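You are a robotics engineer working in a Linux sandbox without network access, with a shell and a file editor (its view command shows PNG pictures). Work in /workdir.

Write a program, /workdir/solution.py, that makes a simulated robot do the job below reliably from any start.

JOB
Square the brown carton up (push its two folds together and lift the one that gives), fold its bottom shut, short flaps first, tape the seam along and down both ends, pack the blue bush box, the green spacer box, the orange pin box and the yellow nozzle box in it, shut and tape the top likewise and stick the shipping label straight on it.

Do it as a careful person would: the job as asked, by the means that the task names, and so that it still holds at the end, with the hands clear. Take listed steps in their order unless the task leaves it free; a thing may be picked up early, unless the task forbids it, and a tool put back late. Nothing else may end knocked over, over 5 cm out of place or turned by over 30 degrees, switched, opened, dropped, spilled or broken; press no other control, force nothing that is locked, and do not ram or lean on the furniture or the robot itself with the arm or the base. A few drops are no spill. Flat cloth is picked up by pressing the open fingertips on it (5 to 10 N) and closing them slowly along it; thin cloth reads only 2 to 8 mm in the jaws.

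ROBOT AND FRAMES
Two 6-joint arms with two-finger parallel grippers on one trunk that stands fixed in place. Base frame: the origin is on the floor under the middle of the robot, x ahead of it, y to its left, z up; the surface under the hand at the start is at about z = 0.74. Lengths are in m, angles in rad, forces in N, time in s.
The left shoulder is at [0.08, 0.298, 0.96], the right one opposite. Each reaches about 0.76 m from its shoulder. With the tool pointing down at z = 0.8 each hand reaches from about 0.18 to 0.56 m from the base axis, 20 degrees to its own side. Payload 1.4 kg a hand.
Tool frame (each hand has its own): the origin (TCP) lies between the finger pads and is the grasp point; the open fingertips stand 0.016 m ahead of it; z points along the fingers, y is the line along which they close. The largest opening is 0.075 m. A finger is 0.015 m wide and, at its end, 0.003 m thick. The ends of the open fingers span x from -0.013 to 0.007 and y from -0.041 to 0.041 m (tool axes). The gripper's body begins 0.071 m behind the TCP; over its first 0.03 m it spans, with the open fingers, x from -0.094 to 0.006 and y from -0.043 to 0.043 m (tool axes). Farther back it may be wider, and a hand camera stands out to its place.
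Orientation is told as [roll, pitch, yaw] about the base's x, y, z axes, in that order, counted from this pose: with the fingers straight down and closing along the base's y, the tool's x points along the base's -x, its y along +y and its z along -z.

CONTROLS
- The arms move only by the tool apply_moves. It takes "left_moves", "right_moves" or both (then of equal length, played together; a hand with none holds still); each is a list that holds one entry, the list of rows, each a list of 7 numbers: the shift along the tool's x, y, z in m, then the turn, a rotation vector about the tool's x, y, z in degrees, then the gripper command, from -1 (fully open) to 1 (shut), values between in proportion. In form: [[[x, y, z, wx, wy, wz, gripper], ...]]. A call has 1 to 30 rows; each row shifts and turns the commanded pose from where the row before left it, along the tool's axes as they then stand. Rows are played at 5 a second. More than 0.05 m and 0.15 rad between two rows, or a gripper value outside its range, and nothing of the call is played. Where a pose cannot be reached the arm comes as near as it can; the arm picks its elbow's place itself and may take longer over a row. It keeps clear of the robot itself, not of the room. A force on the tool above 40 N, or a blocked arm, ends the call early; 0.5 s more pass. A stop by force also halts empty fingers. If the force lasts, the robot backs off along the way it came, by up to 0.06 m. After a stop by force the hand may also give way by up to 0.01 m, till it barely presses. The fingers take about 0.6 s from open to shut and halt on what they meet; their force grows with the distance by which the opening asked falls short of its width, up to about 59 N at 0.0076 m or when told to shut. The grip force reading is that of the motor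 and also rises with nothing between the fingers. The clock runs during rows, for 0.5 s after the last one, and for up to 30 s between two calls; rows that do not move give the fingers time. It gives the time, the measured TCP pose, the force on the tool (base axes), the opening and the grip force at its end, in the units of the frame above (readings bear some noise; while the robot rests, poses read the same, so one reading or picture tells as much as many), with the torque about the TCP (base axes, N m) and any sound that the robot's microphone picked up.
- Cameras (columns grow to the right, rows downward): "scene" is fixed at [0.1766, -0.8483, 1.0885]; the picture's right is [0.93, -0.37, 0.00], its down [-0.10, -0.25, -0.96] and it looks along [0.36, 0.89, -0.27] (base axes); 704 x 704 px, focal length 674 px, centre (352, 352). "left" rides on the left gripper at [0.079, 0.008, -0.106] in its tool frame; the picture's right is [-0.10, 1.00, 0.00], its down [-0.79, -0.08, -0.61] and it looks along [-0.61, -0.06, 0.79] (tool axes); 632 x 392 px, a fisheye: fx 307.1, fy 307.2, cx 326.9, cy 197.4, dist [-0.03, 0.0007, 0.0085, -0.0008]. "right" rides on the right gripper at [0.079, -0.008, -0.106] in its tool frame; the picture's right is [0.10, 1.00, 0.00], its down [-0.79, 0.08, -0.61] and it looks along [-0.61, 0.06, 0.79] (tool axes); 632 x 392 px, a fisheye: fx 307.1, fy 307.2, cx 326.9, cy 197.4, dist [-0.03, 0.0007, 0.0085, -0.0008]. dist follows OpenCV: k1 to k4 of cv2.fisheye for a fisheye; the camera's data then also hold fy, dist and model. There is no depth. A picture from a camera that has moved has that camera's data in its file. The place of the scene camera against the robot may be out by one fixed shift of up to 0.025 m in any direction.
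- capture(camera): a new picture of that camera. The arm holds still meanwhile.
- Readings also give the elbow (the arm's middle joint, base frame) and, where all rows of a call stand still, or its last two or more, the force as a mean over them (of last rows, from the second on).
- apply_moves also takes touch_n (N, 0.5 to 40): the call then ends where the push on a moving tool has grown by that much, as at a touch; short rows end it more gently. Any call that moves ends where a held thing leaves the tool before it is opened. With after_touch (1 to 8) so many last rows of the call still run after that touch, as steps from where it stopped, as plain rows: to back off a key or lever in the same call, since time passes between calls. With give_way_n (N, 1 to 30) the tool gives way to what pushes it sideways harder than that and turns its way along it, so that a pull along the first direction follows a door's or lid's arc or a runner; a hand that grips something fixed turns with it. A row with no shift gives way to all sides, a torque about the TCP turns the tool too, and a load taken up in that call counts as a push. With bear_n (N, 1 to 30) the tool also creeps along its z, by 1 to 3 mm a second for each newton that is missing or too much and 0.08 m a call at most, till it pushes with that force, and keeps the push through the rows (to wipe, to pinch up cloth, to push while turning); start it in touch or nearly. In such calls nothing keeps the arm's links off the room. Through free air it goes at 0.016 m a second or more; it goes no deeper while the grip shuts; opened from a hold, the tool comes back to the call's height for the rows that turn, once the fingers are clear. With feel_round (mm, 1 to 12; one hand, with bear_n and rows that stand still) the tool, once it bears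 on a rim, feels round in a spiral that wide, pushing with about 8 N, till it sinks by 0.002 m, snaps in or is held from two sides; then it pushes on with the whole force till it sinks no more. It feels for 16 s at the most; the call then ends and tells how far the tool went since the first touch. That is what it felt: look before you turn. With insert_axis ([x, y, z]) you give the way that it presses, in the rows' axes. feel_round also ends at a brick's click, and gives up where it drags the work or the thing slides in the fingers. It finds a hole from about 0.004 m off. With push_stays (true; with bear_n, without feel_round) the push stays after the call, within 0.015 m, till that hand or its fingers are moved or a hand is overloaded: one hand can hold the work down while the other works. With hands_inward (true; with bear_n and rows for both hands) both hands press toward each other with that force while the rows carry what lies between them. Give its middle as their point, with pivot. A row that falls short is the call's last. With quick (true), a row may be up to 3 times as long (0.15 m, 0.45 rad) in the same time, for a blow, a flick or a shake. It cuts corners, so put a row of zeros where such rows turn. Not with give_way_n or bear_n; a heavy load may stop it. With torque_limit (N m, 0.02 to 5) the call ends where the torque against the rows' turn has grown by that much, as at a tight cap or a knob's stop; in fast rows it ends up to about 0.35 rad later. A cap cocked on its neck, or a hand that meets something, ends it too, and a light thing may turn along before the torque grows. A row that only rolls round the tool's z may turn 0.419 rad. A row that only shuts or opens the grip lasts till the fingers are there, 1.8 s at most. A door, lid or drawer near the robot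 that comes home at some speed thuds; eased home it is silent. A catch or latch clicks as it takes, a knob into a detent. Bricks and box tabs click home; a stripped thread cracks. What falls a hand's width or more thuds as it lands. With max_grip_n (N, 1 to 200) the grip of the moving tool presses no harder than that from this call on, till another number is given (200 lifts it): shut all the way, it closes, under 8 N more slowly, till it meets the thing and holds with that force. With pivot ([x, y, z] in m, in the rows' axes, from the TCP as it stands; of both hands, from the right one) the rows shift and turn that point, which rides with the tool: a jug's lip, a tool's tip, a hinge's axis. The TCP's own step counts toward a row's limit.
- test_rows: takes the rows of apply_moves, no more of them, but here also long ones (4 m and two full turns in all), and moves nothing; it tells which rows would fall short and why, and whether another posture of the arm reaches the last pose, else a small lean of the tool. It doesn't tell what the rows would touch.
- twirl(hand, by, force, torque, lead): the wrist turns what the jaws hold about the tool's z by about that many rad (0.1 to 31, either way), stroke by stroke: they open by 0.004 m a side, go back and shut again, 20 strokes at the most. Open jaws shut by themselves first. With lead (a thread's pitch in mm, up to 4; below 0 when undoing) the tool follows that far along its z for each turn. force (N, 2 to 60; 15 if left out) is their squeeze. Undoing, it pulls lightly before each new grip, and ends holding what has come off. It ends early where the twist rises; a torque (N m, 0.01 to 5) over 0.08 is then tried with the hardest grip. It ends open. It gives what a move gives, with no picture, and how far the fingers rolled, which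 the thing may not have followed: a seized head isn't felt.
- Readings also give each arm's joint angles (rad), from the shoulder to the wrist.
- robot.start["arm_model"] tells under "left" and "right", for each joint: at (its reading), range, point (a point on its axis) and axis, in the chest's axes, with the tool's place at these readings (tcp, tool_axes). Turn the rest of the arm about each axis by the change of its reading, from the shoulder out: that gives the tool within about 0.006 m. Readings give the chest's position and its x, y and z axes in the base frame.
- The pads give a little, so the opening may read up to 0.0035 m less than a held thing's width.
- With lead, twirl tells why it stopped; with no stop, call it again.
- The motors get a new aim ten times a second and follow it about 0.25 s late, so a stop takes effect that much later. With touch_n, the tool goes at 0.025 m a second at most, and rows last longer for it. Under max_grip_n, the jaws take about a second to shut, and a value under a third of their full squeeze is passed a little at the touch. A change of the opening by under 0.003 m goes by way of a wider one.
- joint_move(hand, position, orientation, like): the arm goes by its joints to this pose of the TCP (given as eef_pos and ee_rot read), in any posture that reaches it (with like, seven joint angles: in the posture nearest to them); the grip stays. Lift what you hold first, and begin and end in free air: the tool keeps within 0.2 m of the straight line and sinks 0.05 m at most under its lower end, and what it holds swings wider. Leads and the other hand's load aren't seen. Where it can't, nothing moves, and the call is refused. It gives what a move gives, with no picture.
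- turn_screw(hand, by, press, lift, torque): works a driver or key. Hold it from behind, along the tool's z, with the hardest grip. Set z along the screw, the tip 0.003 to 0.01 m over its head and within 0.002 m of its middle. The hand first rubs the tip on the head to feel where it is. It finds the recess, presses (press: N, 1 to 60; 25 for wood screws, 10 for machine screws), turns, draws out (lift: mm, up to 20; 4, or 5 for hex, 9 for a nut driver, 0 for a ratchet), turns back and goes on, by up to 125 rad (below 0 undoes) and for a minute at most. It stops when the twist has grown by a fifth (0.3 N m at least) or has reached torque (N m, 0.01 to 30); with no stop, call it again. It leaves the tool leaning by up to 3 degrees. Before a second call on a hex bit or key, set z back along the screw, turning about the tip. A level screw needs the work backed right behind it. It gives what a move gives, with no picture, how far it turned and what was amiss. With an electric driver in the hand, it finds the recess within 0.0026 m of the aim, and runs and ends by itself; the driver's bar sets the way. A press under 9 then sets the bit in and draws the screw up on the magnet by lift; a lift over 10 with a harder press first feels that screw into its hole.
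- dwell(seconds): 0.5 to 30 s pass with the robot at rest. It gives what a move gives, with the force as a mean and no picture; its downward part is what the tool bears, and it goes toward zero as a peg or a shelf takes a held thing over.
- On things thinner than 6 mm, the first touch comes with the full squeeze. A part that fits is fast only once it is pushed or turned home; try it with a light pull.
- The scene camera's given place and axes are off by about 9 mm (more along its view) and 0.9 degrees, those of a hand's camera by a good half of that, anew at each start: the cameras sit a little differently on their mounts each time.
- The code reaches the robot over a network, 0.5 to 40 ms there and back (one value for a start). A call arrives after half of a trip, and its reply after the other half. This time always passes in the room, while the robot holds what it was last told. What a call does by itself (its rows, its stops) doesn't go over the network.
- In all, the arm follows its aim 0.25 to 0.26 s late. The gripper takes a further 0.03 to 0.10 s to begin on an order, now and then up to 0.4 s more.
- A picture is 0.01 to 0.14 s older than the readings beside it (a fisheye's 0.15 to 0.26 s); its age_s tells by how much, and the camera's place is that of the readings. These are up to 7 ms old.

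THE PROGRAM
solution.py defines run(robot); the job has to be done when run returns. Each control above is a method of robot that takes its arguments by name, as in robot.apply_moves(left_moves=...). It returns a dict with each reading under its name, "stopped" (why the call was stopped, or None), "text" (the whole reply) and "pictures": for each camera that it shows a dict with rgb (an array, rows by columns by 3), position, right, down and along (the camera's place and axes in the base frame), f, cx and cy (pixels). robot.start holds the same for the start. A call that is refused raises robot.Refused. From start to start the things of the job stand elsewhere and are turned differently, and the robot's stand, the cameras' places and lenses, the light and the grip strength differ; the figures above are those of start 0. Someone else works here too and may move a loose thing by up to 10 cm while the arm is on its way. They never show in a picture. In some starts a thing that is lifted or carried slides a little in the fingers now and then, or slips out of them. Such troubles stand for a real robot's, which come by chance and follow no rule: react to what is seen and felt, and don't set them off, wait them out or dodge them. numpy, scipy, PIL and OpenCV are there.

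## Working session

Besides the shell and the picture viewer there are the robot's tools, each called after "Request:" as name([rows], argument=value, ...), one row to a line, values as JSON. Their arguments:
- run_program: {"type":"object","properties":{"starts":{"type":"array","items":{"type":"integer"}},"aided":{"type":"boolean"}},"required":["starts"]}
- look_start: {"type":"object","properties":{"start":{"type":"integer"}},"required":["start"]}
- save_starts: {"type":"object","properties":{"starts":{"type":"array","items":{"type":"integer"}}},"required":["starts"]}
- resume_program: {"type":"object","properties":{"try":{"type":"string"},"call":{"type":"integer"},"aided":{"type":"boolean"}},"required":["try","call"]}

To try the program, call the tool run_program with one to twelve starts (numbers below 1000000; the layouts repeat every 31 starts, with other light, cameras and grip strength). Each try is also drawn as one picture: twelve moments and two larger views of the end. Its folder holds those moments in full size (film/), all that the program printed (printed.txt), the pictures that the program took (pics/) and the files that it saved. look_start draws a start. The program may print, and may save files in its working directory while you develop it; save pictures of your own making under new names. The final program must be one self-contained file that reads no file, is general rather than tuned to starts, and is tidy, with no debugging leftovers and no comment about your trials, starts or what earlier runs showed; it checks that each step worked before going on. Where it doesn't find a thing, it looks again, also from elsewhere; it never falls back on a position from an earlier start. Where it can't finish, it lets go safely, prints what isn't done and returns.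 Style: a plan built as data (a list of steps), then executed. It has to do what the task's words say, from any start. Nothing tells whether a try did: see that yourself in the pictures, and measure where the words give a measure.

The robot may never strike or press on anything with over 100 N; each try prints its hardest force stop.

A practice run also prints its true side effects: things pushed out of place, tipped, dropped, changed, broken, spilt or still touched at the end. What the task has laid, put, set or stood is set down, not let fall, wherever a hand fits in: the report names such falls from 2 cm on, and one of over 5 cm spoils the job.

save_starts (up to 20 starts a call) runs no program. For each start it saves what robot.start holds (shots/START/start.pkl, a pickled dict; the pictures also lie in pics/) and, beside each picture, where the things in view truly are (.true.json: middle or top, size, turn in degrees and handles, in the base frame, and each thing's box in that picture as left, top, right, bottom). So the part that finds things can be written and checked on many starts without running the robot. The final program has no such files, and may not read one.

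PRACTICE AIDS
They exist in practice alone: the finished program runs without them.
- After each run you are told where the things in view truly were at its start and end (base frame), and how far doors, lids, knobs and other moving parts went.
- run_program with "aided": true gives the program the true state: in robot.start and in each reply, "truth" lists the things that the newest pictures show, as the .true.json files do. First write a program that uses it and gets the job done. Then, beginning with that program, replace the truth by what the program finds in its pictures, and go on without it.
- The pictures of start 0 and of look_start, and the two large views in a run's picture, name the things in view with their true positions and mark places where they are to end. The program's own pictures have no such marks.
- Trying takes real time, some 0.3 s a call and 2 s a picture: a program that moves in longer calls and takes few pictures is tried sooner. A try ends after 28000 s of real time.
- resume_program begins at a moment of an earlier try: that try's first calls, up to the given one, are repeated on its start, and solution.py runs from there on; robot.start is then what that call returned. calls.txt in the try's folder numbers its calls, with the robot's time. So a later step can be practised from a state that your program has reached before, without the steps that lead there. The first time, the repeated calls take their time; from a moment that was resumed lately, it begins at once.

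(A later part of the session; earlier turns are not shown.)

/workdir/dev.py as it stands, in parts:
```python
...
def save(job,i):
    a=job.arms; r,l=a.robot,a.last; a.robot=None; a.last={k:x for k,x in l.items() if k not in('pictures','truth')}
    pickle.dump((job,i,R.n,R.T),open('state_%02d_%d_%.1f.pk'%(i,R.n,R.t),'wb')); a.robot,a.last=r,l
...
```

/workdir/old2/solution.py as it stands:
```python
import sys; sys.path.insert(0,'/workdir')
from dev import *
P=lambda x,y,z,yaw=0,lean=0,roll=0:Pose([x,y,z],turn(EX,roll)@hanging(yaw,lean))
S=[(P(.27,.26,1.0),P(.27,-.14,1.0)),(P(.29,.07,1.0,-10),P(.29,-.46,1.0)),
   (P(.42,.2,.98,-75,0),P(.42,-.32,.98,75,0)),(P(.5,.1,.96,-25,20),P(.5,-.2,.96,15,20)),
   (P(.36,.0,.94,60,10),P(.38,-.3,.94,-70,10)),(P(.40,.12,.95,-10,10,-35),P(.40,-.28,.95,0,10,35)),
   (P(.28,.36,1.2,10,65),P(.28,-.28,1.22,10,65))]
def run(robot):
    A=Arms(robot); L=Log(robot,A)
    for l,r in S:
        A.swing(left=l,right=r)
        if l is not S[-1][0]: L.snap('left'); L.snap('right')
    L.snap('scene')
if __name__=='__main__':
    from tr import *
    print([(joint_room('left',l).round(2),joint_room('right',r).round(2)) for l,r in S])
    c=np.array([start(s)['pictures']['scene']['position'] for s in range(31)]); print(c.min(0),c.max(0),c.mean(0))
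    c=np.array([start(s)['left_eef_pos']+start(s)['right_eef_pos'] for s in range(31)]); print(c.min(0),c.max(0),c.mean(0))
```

View /workdir/m1.png

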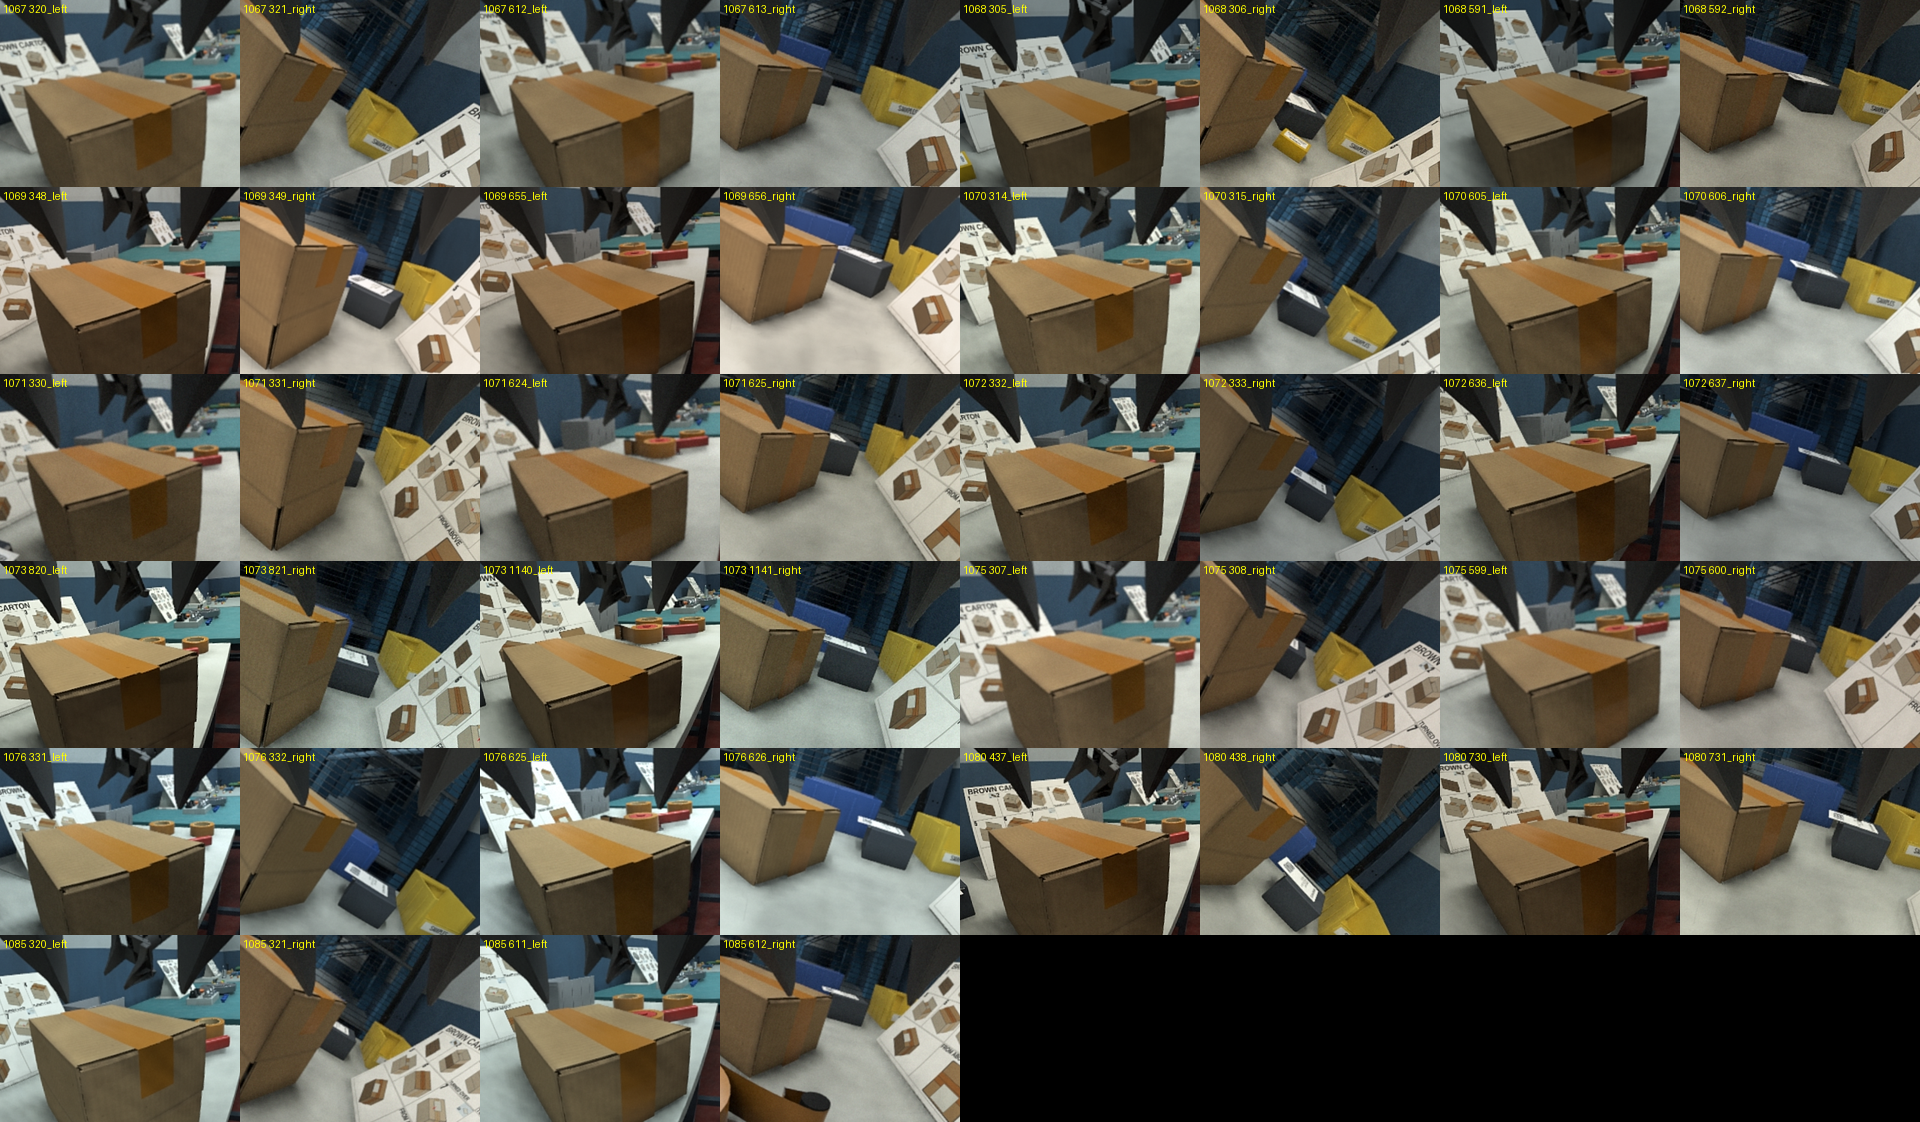

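View /workdir/m2.png

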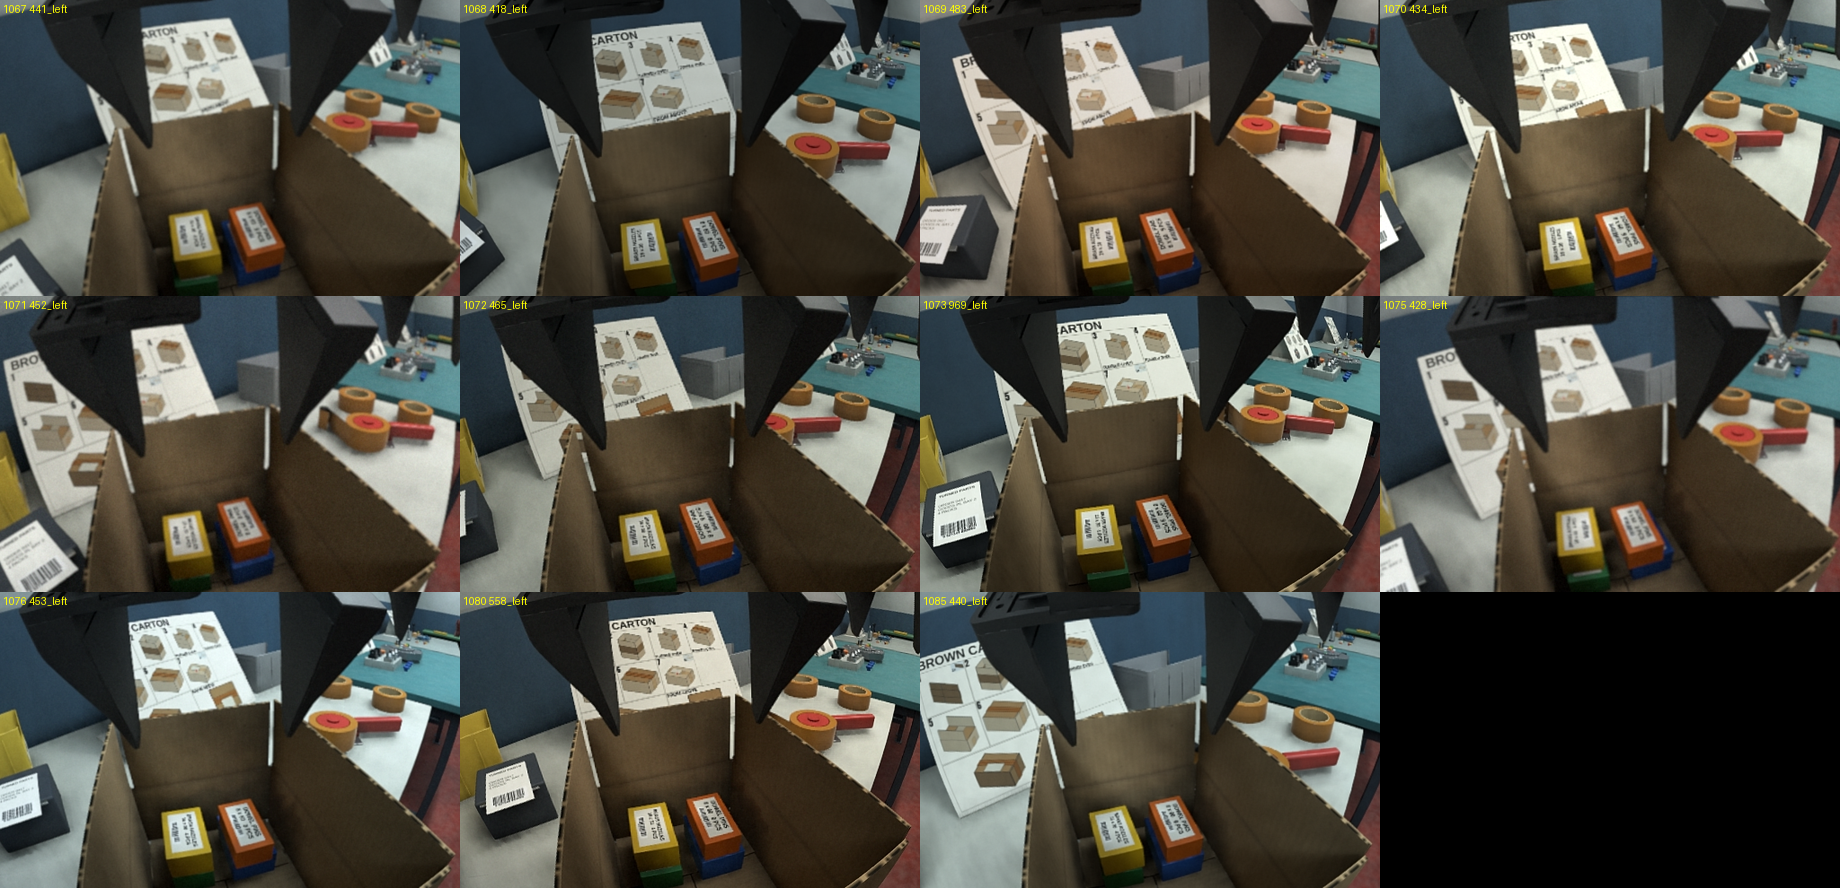

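View /workdir/m3.png

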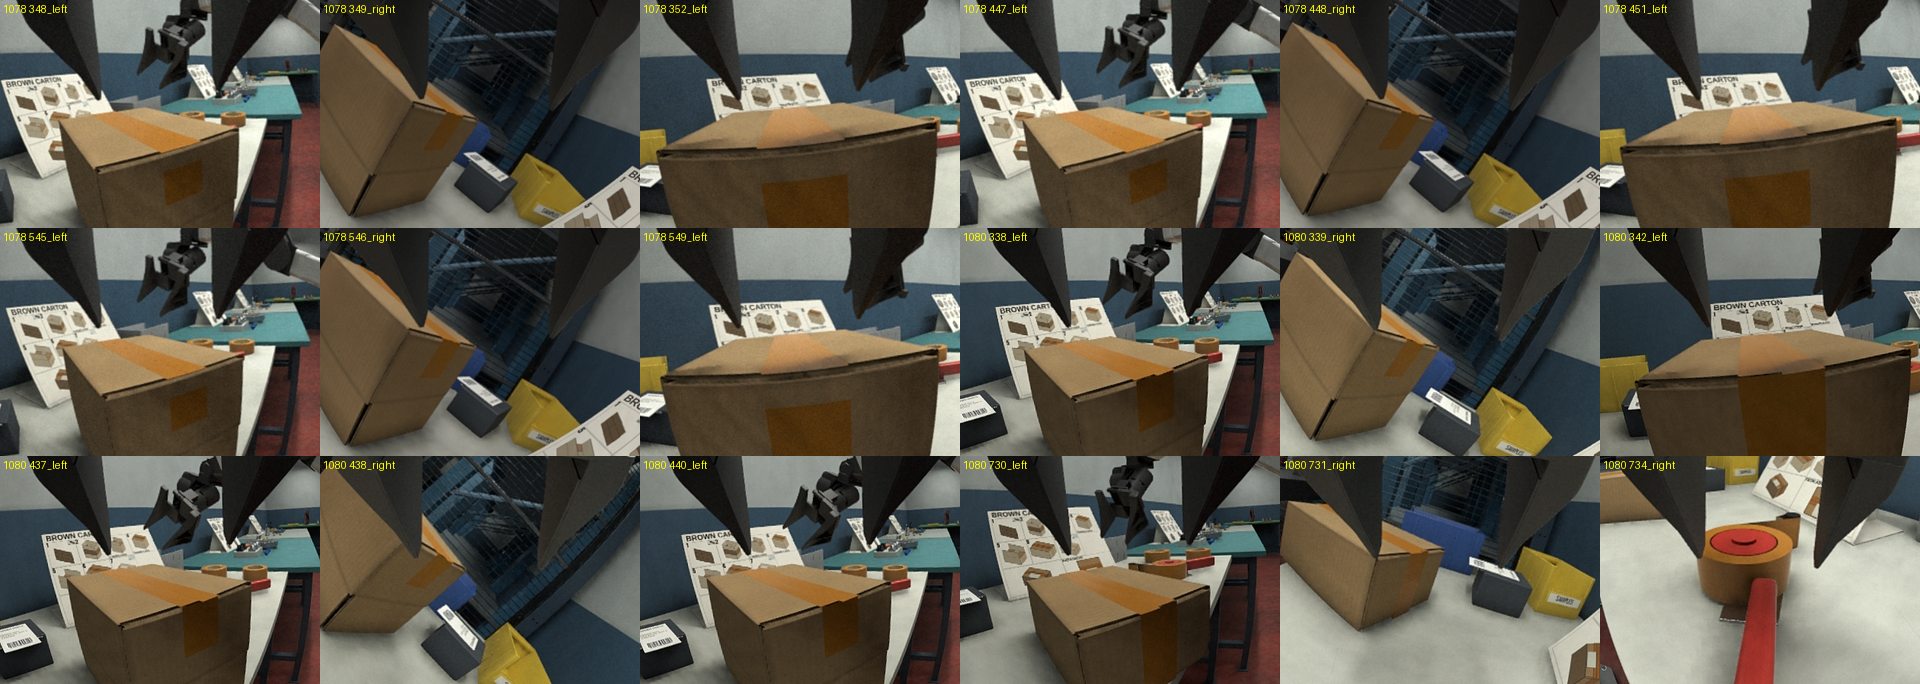

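View /workdir/ends.png

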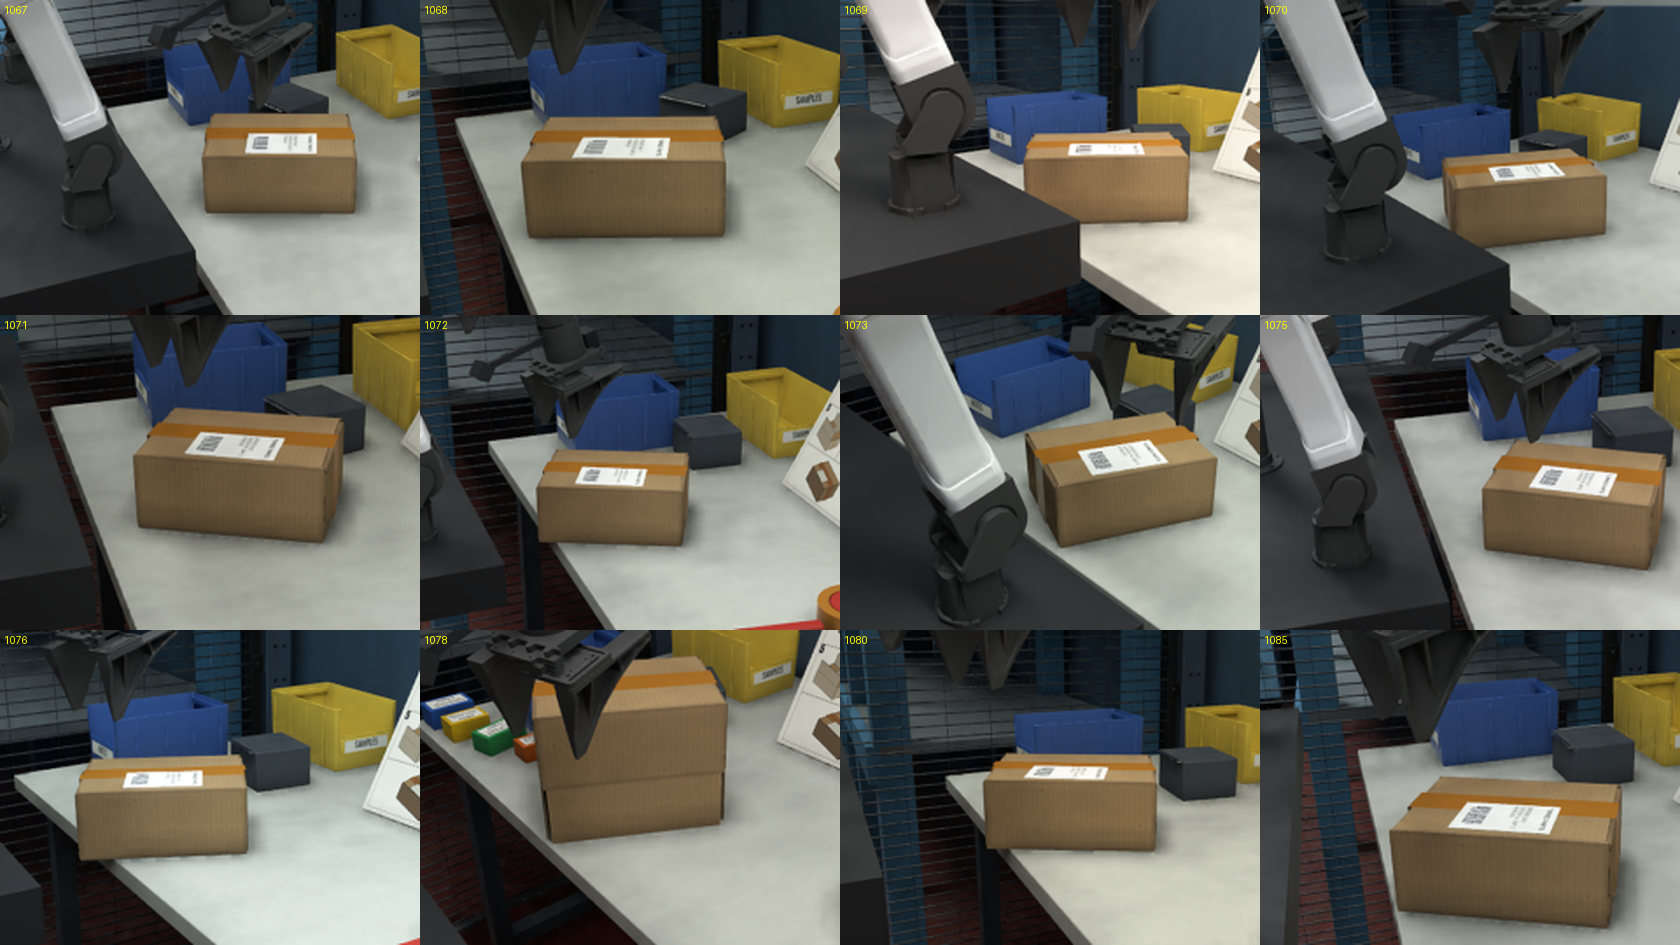

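```bash
cd /workdir && grep -n -A3 "^UP_FAR_END\|^FAR_HALF\|^NEAR_HALF\|^OVER_NEAR_END\|^DABS\|^TEAR_OFF\|^END\b\|^FEELING\|^ROLLER" solution.py | head -60; grep -n -A12 "^def gun_on" solution.py; sed -n 2296,2365p solution.py; sed -n 300,348p runs/120_start1078/calls.txt | tr '\n' ';'; ls runs/120_start1078; ls src; cat build.sh
```

```text
1990:ROLLER_RADIUS = 0.012
1991-FREE_TAPE = ((0.225, -0.039, -0.024), (0.225, -0.039, 0.024), (0.179, 0.05, 0.024), (0.179, 0.05, -0.024))
1992:FEELING = 2.5
1993:END, TOP = HALF_LONG + ROLLER_RADIUS, 2 * BOARD + ROLLER_RADIUS
1994-
1995-# The roller's way: along the seam, height, the gun's tilt, its push along the seam and upward, and maybe its aim beside the seam.
1996:UP_FAR_END = ((END + 0.03, 0.03, 10, 0, 0), (END + 0.025, -0.041, 3, 0, 0), (END + 0.008, -0.041, 3, 0, 0),
1997-              *((END, z, 3, -5, 0) for z in (-0.041, -0.041, -0.036, -0.025, -0.014, -0.003, 0.007)),
1998-              (END + 0.005, 0.011, 3, 0, 0), (END, TOP + 0.015, 10, 0, 0))
1999:FAR_HALF = ((0.119, TOP + 0.012, 15, 0, 0), *((u, TOP, 15, 0, -7) for u in (0.116, 0.112, *np.linspace(0.104, 0.03, 6))))
2000:NEAR_HALF = tuple((u, TOP, tilt, 0, -7) for u, tilt in np.linspace((0.015, 17), (-0.115, 45), 9))
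2001:OVER_NEAR_END = ((-0.125, TOP + 0.012, 48, 0, 0), (-END - 0.028, TOP + 0.004, 52, 0, 0), (-END - 0.028, -0.014, 55, 0, 0),
2002-                 (-END - 0.016, -0.016, 55, 0, 0, 0.002), (-END, -0.016, 55, FEELING, 0, 0.002))
2003-# Height, tilt and aim beside the seam of the dabs on the near end, each of which turns the gun a little in the fingers.
2004:DABS = ((-0.009, 55, 0.004), (-0.02, 55, 0.006), (-0.033, 55, 0.007), (-0.045, 53, 0.009), (-0.046, 53, 0.018), (-0.047, 53, 0.026))
2005:TEAR_OFF = ((-END - 0.02, -0.05, 50, 0, 0), (-END - 0.05, -0.01, 20, 0, 0), (-END - 0.03, 0.09, 20, 0, 0))
2006-SEAM = ([(vec(u, 0, 2 * BOARD), EZ) for u in np.linspace(-0.11, 0.11, 12)]
2007-        + [(vec(end * HALF_LONG, 0, z), end * EX) for end in (-1, 1) for z in np.linspace(-0.008, -0.042, 18)])
2008-
2023:def gun_on(carton, along, z, tilt):
2024-    """The gun with its roller over the seam, the handle leading toward the near end by `tilt`."""
2025-    R = turn(EY, -tilt) @ np.column_stack([-EZ, EX, -EY])
2026-    return carton @ Pose(vec(along, 0, z) - R @ ROLLER, R)
2027-
2028-
2029-def holds_gun(job):
2030-    return 0.014 < job.arms.width("right") < 0.028
2031-
2032-
2033-def check_gun(job):
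2034-    if not holds_gun(job):
2035-        raise Slipped
    """Look at the seam and so far down both ends, from further places as long as a stretch is hidden."""
    bench, views = job.bench, []
    for left, right in (((-0.17, 0.06, 0.09), (0.22, -0.15, 0.06)), ((-0.12, 0.12, 0.15), (0.14, -0.13, 0.14))):
        for h, place in zip(HANDS, (left, right)):
            target = bench.standing @ vec(-0.05 * SIDE[h], 0, 0)
            job.travel(h, watching(h, target, bench.standing @ place)[0], OPENING)
        views += job.sight.look(*HANDS, "scene")
        find_carton(job, SHUT, SPRUNG[-1], views=views)
        contrasts = [tape_contrast(views, bench.standing, point, outward) for point, outward in SEAM if point[2] > -depth]
        if None not in contrasts:
            break
    seen = [contrast for contrast in contrasts if contrast is not None]
    return min(bench.flaps[1::2]) > 75 and len(seen) > 0.7 * len(contrasts) and min(seen) > 1.2


def tape_seam(job):
    """Lay a strip, and a further one where the gun slips or the strip does not cover the seam."""
    for depth in (0.05, 0.05, 0.03, 0.03, 0.03):
        astride, place = job.arms.aim("left"), ready_gun(job)
        with suppress(Slipped):
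            lay_strip(job)
        lay_gun(job, *job.bench.gun_taken)
        move_gun(job, place)
        if astride.apart(job.arms.aim("left"))[0] < 0.001 and is_held_shut(job):
            continue
        if is_taped(job, depth):
            return
        fold_flaps(job)
    raise Failed("the tape does not cover the seam")


FLOOR = TABLE + 0.008
# Side and box underneath: two stacks in the far half leave room to crease the near flap inward.
STACKS = {"blue": (-1, None), "green": (1, None), "orange": (-1, "blue"), "yellow": (1, "green")}


def way_into_carton(bench, name, hold):
    """The hand's way down to the box's place in the carton, leaning over as far as its reach demands."""
    side, below = STACKS[name]
    carton, tip = bench.standing, hold @ TIP
    place = placed(*(carton @ vec(0.066, 0.035 * side, 0))[:2], carton.yaw, FLOOR + (bench.sizes[below][2] if below else 0))
    way = []
    for lift in np.linspace(carton.p[2] + FLAP + 0.04 - place.p[2], 0, 6):
        poses = [place @ fingertip(tip + lift * EZ, turn(EX, 5 * side) @ turn(EY, -more) @ hold.R) for more in range(0, 40, 2)]
        way.append(first_in_reach("left", poses, 0.11))
    return way


def is_inside(job, name):
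    """Look down into the carton: whether the box's colour, far stronger than the card's, shows within its opening."""
    carton = job.bench.standing
    job.travel("left", watching("left", carton @ vec(0.03, 0, -0.06), carton @ vec(-0.03, 0.01, 0.15))[0], OPENING)
    view, = job.sight.look("left")
    opening, strength = view.paint([carton @ rectangle(*box_area((LONG, SHORT)))]), view.saturation * view.value
    card = np.median(np.append(strength[opening & view.mask("card")], 0.1))
    return np.sum(opening & view.mask(name) & ~view.hidden & (strength > 1.8 * card)) > 80


def pack(job, name):
    bench = job.bench
    for _ in range(8):
        job.travel("right", watching("right", bench.standing.p, bench.standing @ vec(0, -0.2, 0.18))[0], OPENING)
        grasp = next(bench.grasps("left", name, bench.boxes[name], PACKING_WAYS, bench.obstacles(name)), None)
        if not grasp:
            if not shift_a_box(job, [name]) and not shift_a_box(job, list(bench.boxes)):
                break
        elif take_box(job, "left", name, grasp):
            job.travel("left", way_into_carton(bench, name, grasp[2])[0])
            if holds_box(job, "left", name):
                find_carton(job, free=("right",))
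300 446.3 s apply_moves;301 447.5 s apply_moves;302 448.2 s apply_moves;303 449.4 s apply_moves;304 450.7 s apply_moves;305 451.8 s apply_moves;306 454.3 s apply_moves;307 456.7 s apply_moves;308 459.3 s apply_moves;309 466.1 s apply_moves;310 470.0 s apply_moves;311 470.9 s apply_moves;312 472.6 s apply_moves;313 475.3 s apply_moves;314 478.9 s apply_moves;315 485.7 s apply_moves;316 487.9 s apply_moves;317 487.9 s capture;318 487.9 s capture;319 488.0 s capture;320 490.2 s apply_moves;321 490.3 s capture;322 490.3 s capture;323 490.4 s capture;324 491.6 s apply_moves;325 492.3 s apply_moves;326 493.6 s apply_moves;327 494.6 s apply_moves;328 497.1 s apply_moves;329 497.1 s capture;330 497.2 s capture;331 497.3 s capture;332 504.2 s apply_moves;333 504.9 s apply_moves;334 504.9 s capture;335 506.7 s apply_moves;336 508.7 s apply_moves;337 509.6 s apply_moves;338 514.3 s apply_moves;339 519.9 s apply_moves;340 521.4 s apply_moves;341 521.4 s capture;342 521.5 s capture;343 522.4 s apply_moves;344 524.3 s apply_moves;345 525.2 s apply_moves;346 526.6 s apply_moves;347 527.3 s apply_moves;348 528.0 s apply_moves;calls.txt
film
film.png
pics
printed.txt
solution.py
a_motion.py
b_camera.py
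c_fit.py
d_things.py
e_poses.py
f_bench.py
g_job.py
h_boxes.py
i_carton.py
j_flaps.py
k_tape.py
l_pack.py
m_label.py
z_plan.py
#!/bin/bash
cd /workdir; cat src/*.py > final.py; python3 -m py_compile final.py && cp final.py solution.py; wc solution.py
```

```bash
cd /workdir && for r in 119 120; do for d in runs/${r}_start*; do echo "$d $(stat -c '%w' $d | cut -c12-19) $(stat -c '%y' $d/solution.py | cut -c12-19) $(stat -c '%y' $(ls $d/pics/*.png | head -1) | cut -c12-19) $(stat -c '%y' $d/film.png | cut -c12-19)"; done; done; grep -n "^BOARD\|BOARD =" solution.py; nproc
```

```text
runs/119_start1024 18:14:58 18:14:58 00:00:00 00:00:00
runs/119_start1025 18:14:21 18:14:21 00:00:00 00:00:00
runs/119_start1026 18:14:15 18:14:15 00:00:00 00:00:00
runs/119_start1027 18:14:17 18:14:17 00:00:00 00:00:00
runs/119_start1028 18:14:59 18:14:59 00:00:00 00:00:00
runs/119_start1029 18:14:57 18:14:57 00:00:00 00:00:00
runs/119_start1030 18:14:57 18:14:57 00:00:00 00:00:00
runs/119_start1031 18:14:18 18:14:18 00:00:00 00:00:00
runs/119_start1032 18:13:42 18:13:42 00:00:00 00:00:00
runs/119_start1033 18:13:43 18:13:43 00:00:00 00:00:00
runs/119_start1034 18:13:38 18:13:38 00:00:00 00:00:00
runs/119_start1035 18:13:41 18:13:41 00:00:00 00:00:00
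runs/120_start1067 18:59:31 18:59:31 00:00:00 00:00:00
runs/120_start1068 18:59:34 18:59:34 00:00:00 00:00:00
runs/120_start1069 18:59:34 18:59:34 00:00:00 00:00:00
runs/120_start1070 18:59:32 18:59:32 00:00:00 00:00:00
runs/120_start1071 19:00:08 19:00:08 00:00:00 00:00:00
runs/120_start1072 19:00:47 19:00:47 00:00:00 00:00:00
runs/120_start1073 19:00:50 19:00:50 00:00:00 00:00:00
runs/120_start1075 19:00:14 19:00:14 00:00:00 00:00:00
runs/120_start1076 19:00:15 19:00:15 00:00:00 00:00:00
runs/120_start1078 19:00:50 19:00:50 00:00:00 00:00:00
runs/120_start1080 19:00:15 19:00:15 00:00:00 00:00:00
runs/120_start1085 19:00:39 19:00:39 00:00:00 00:00:00
704:LONG, SHORT, FLAP, BOARD = 0.24, 0.17, 0.086, 0.0035
2
```

```bash
cd /workdir && cmp solution.py runs/120_start1085/solution.py && cmp solution.py runs/119_start1024/solution.py && echo identical && python3 - <<'E'
import glob,os
from PIL import Image, ImageDraw
rows=[]
for s in [1069,1072,1073]:
    d=f'runs/120_start{s}/pics/'
    P=sorted((int(os.path.basename(f)[:-4].split('_')[0]),os.path.basename(f)[:-4].split('_')[1]) for f in glob.glob(d+'*.png'))
    single=[i for i in range(20,len(P)-1) if P[i][1]=='left' and P[i+1][0]-P[i][0]>1]
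    runs=[]
    for i in single:
        if runs and runs[-1][-1]==i-1: runs[-1].append(i)
        else: runs.append([i])
    for r in runs:
        if len(r)>=4: rows.append([(s,d+'%03d_%s.png'%P[i]) for i in r])
    if s==1072: rows.append([(s,d+'%03d_%s.png'%p) for p in P[-11:-7]])
w,h=316,196
im=Image.new('RGB',(w*6,h*len(rows)))
for y,row in enumerate(rows):
    for x,(s,f) in enumerate(row[:6]):
        c=Image.open(f).convert('RGB'); c=(c if 'scene' in f else c.rotate(180)).resize((w,h),Image.LANCZOS)
        ImageDraw.Draw(c).text((3,3),f'{s} {os.path.basename(f)[:-4]}',fill='yellow'); im.paste(c,(x*w,y*h))
im.save('m4.png')
E
```

```text
identical
```

View /workdir/m4.png

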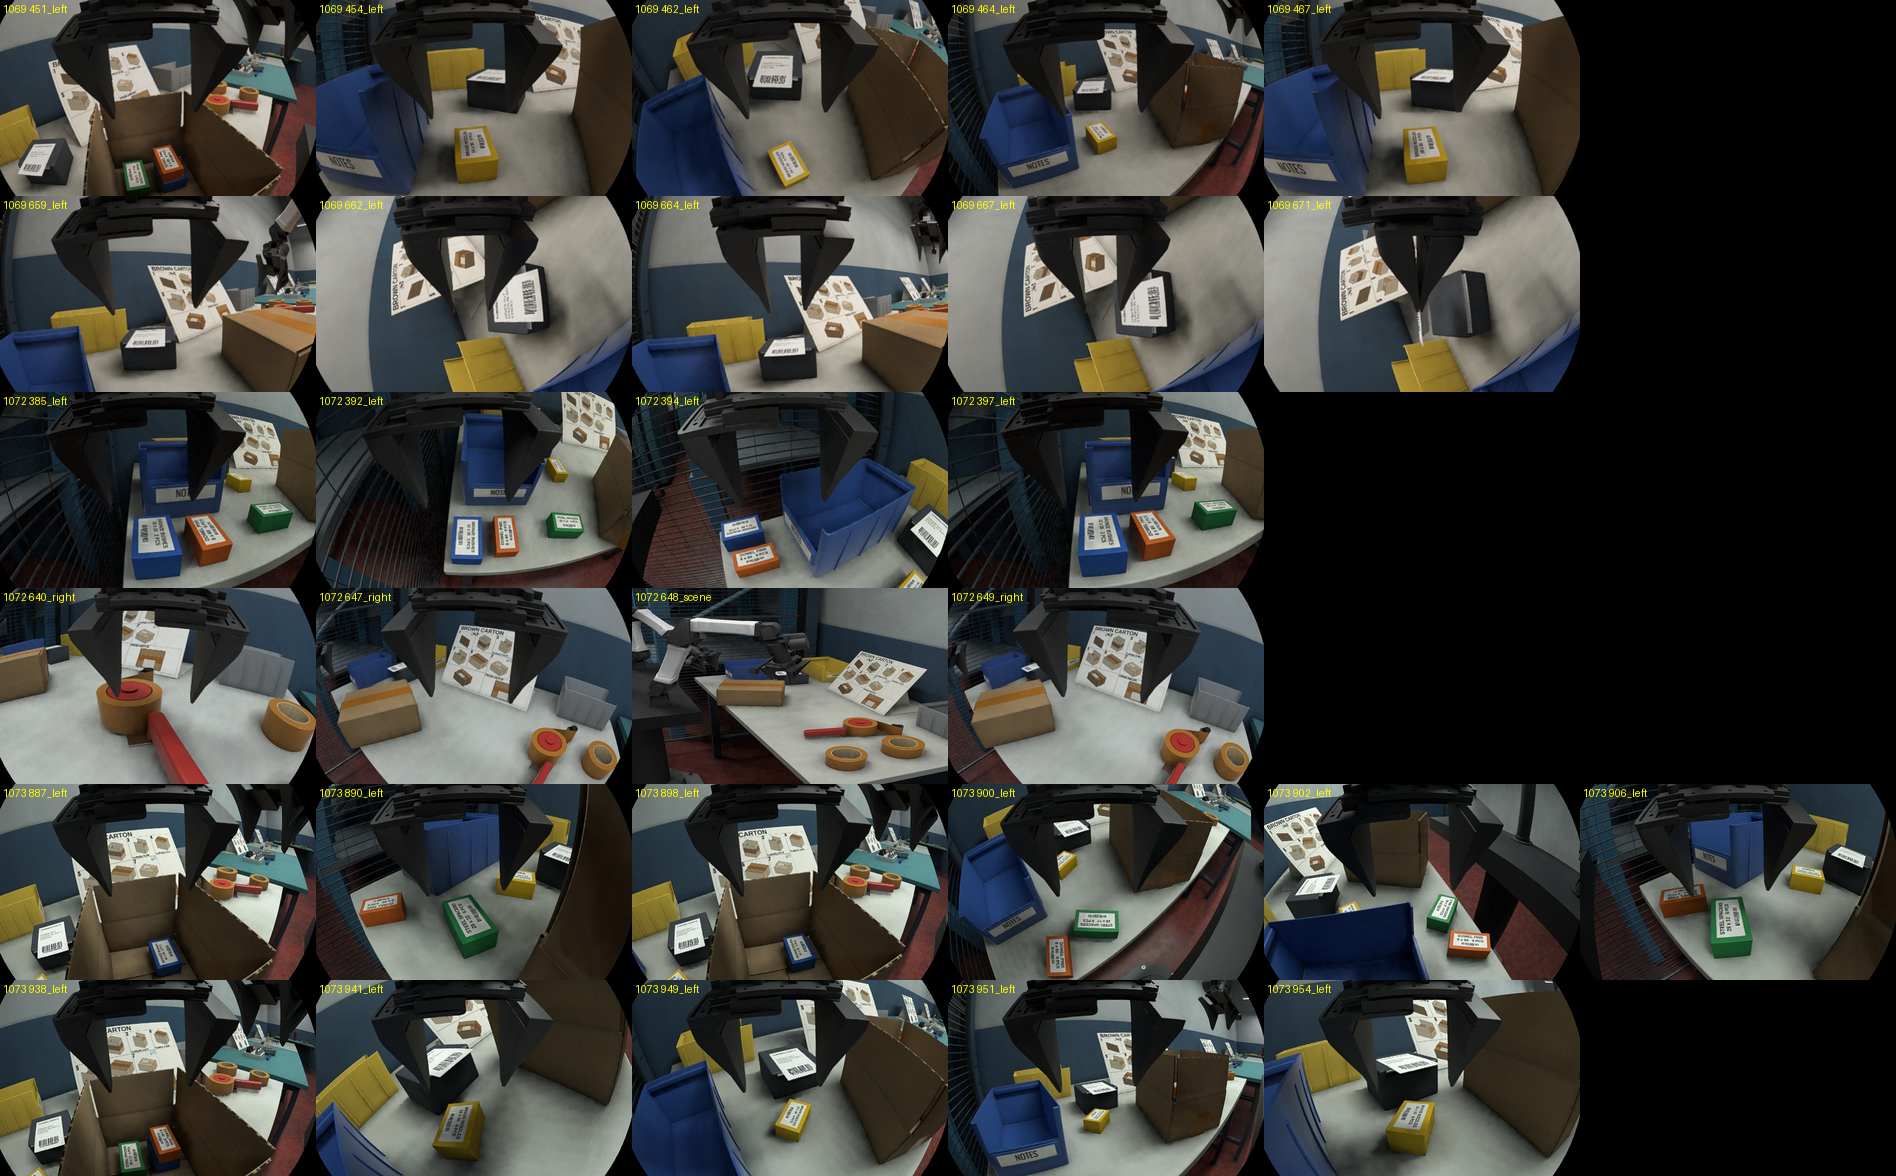

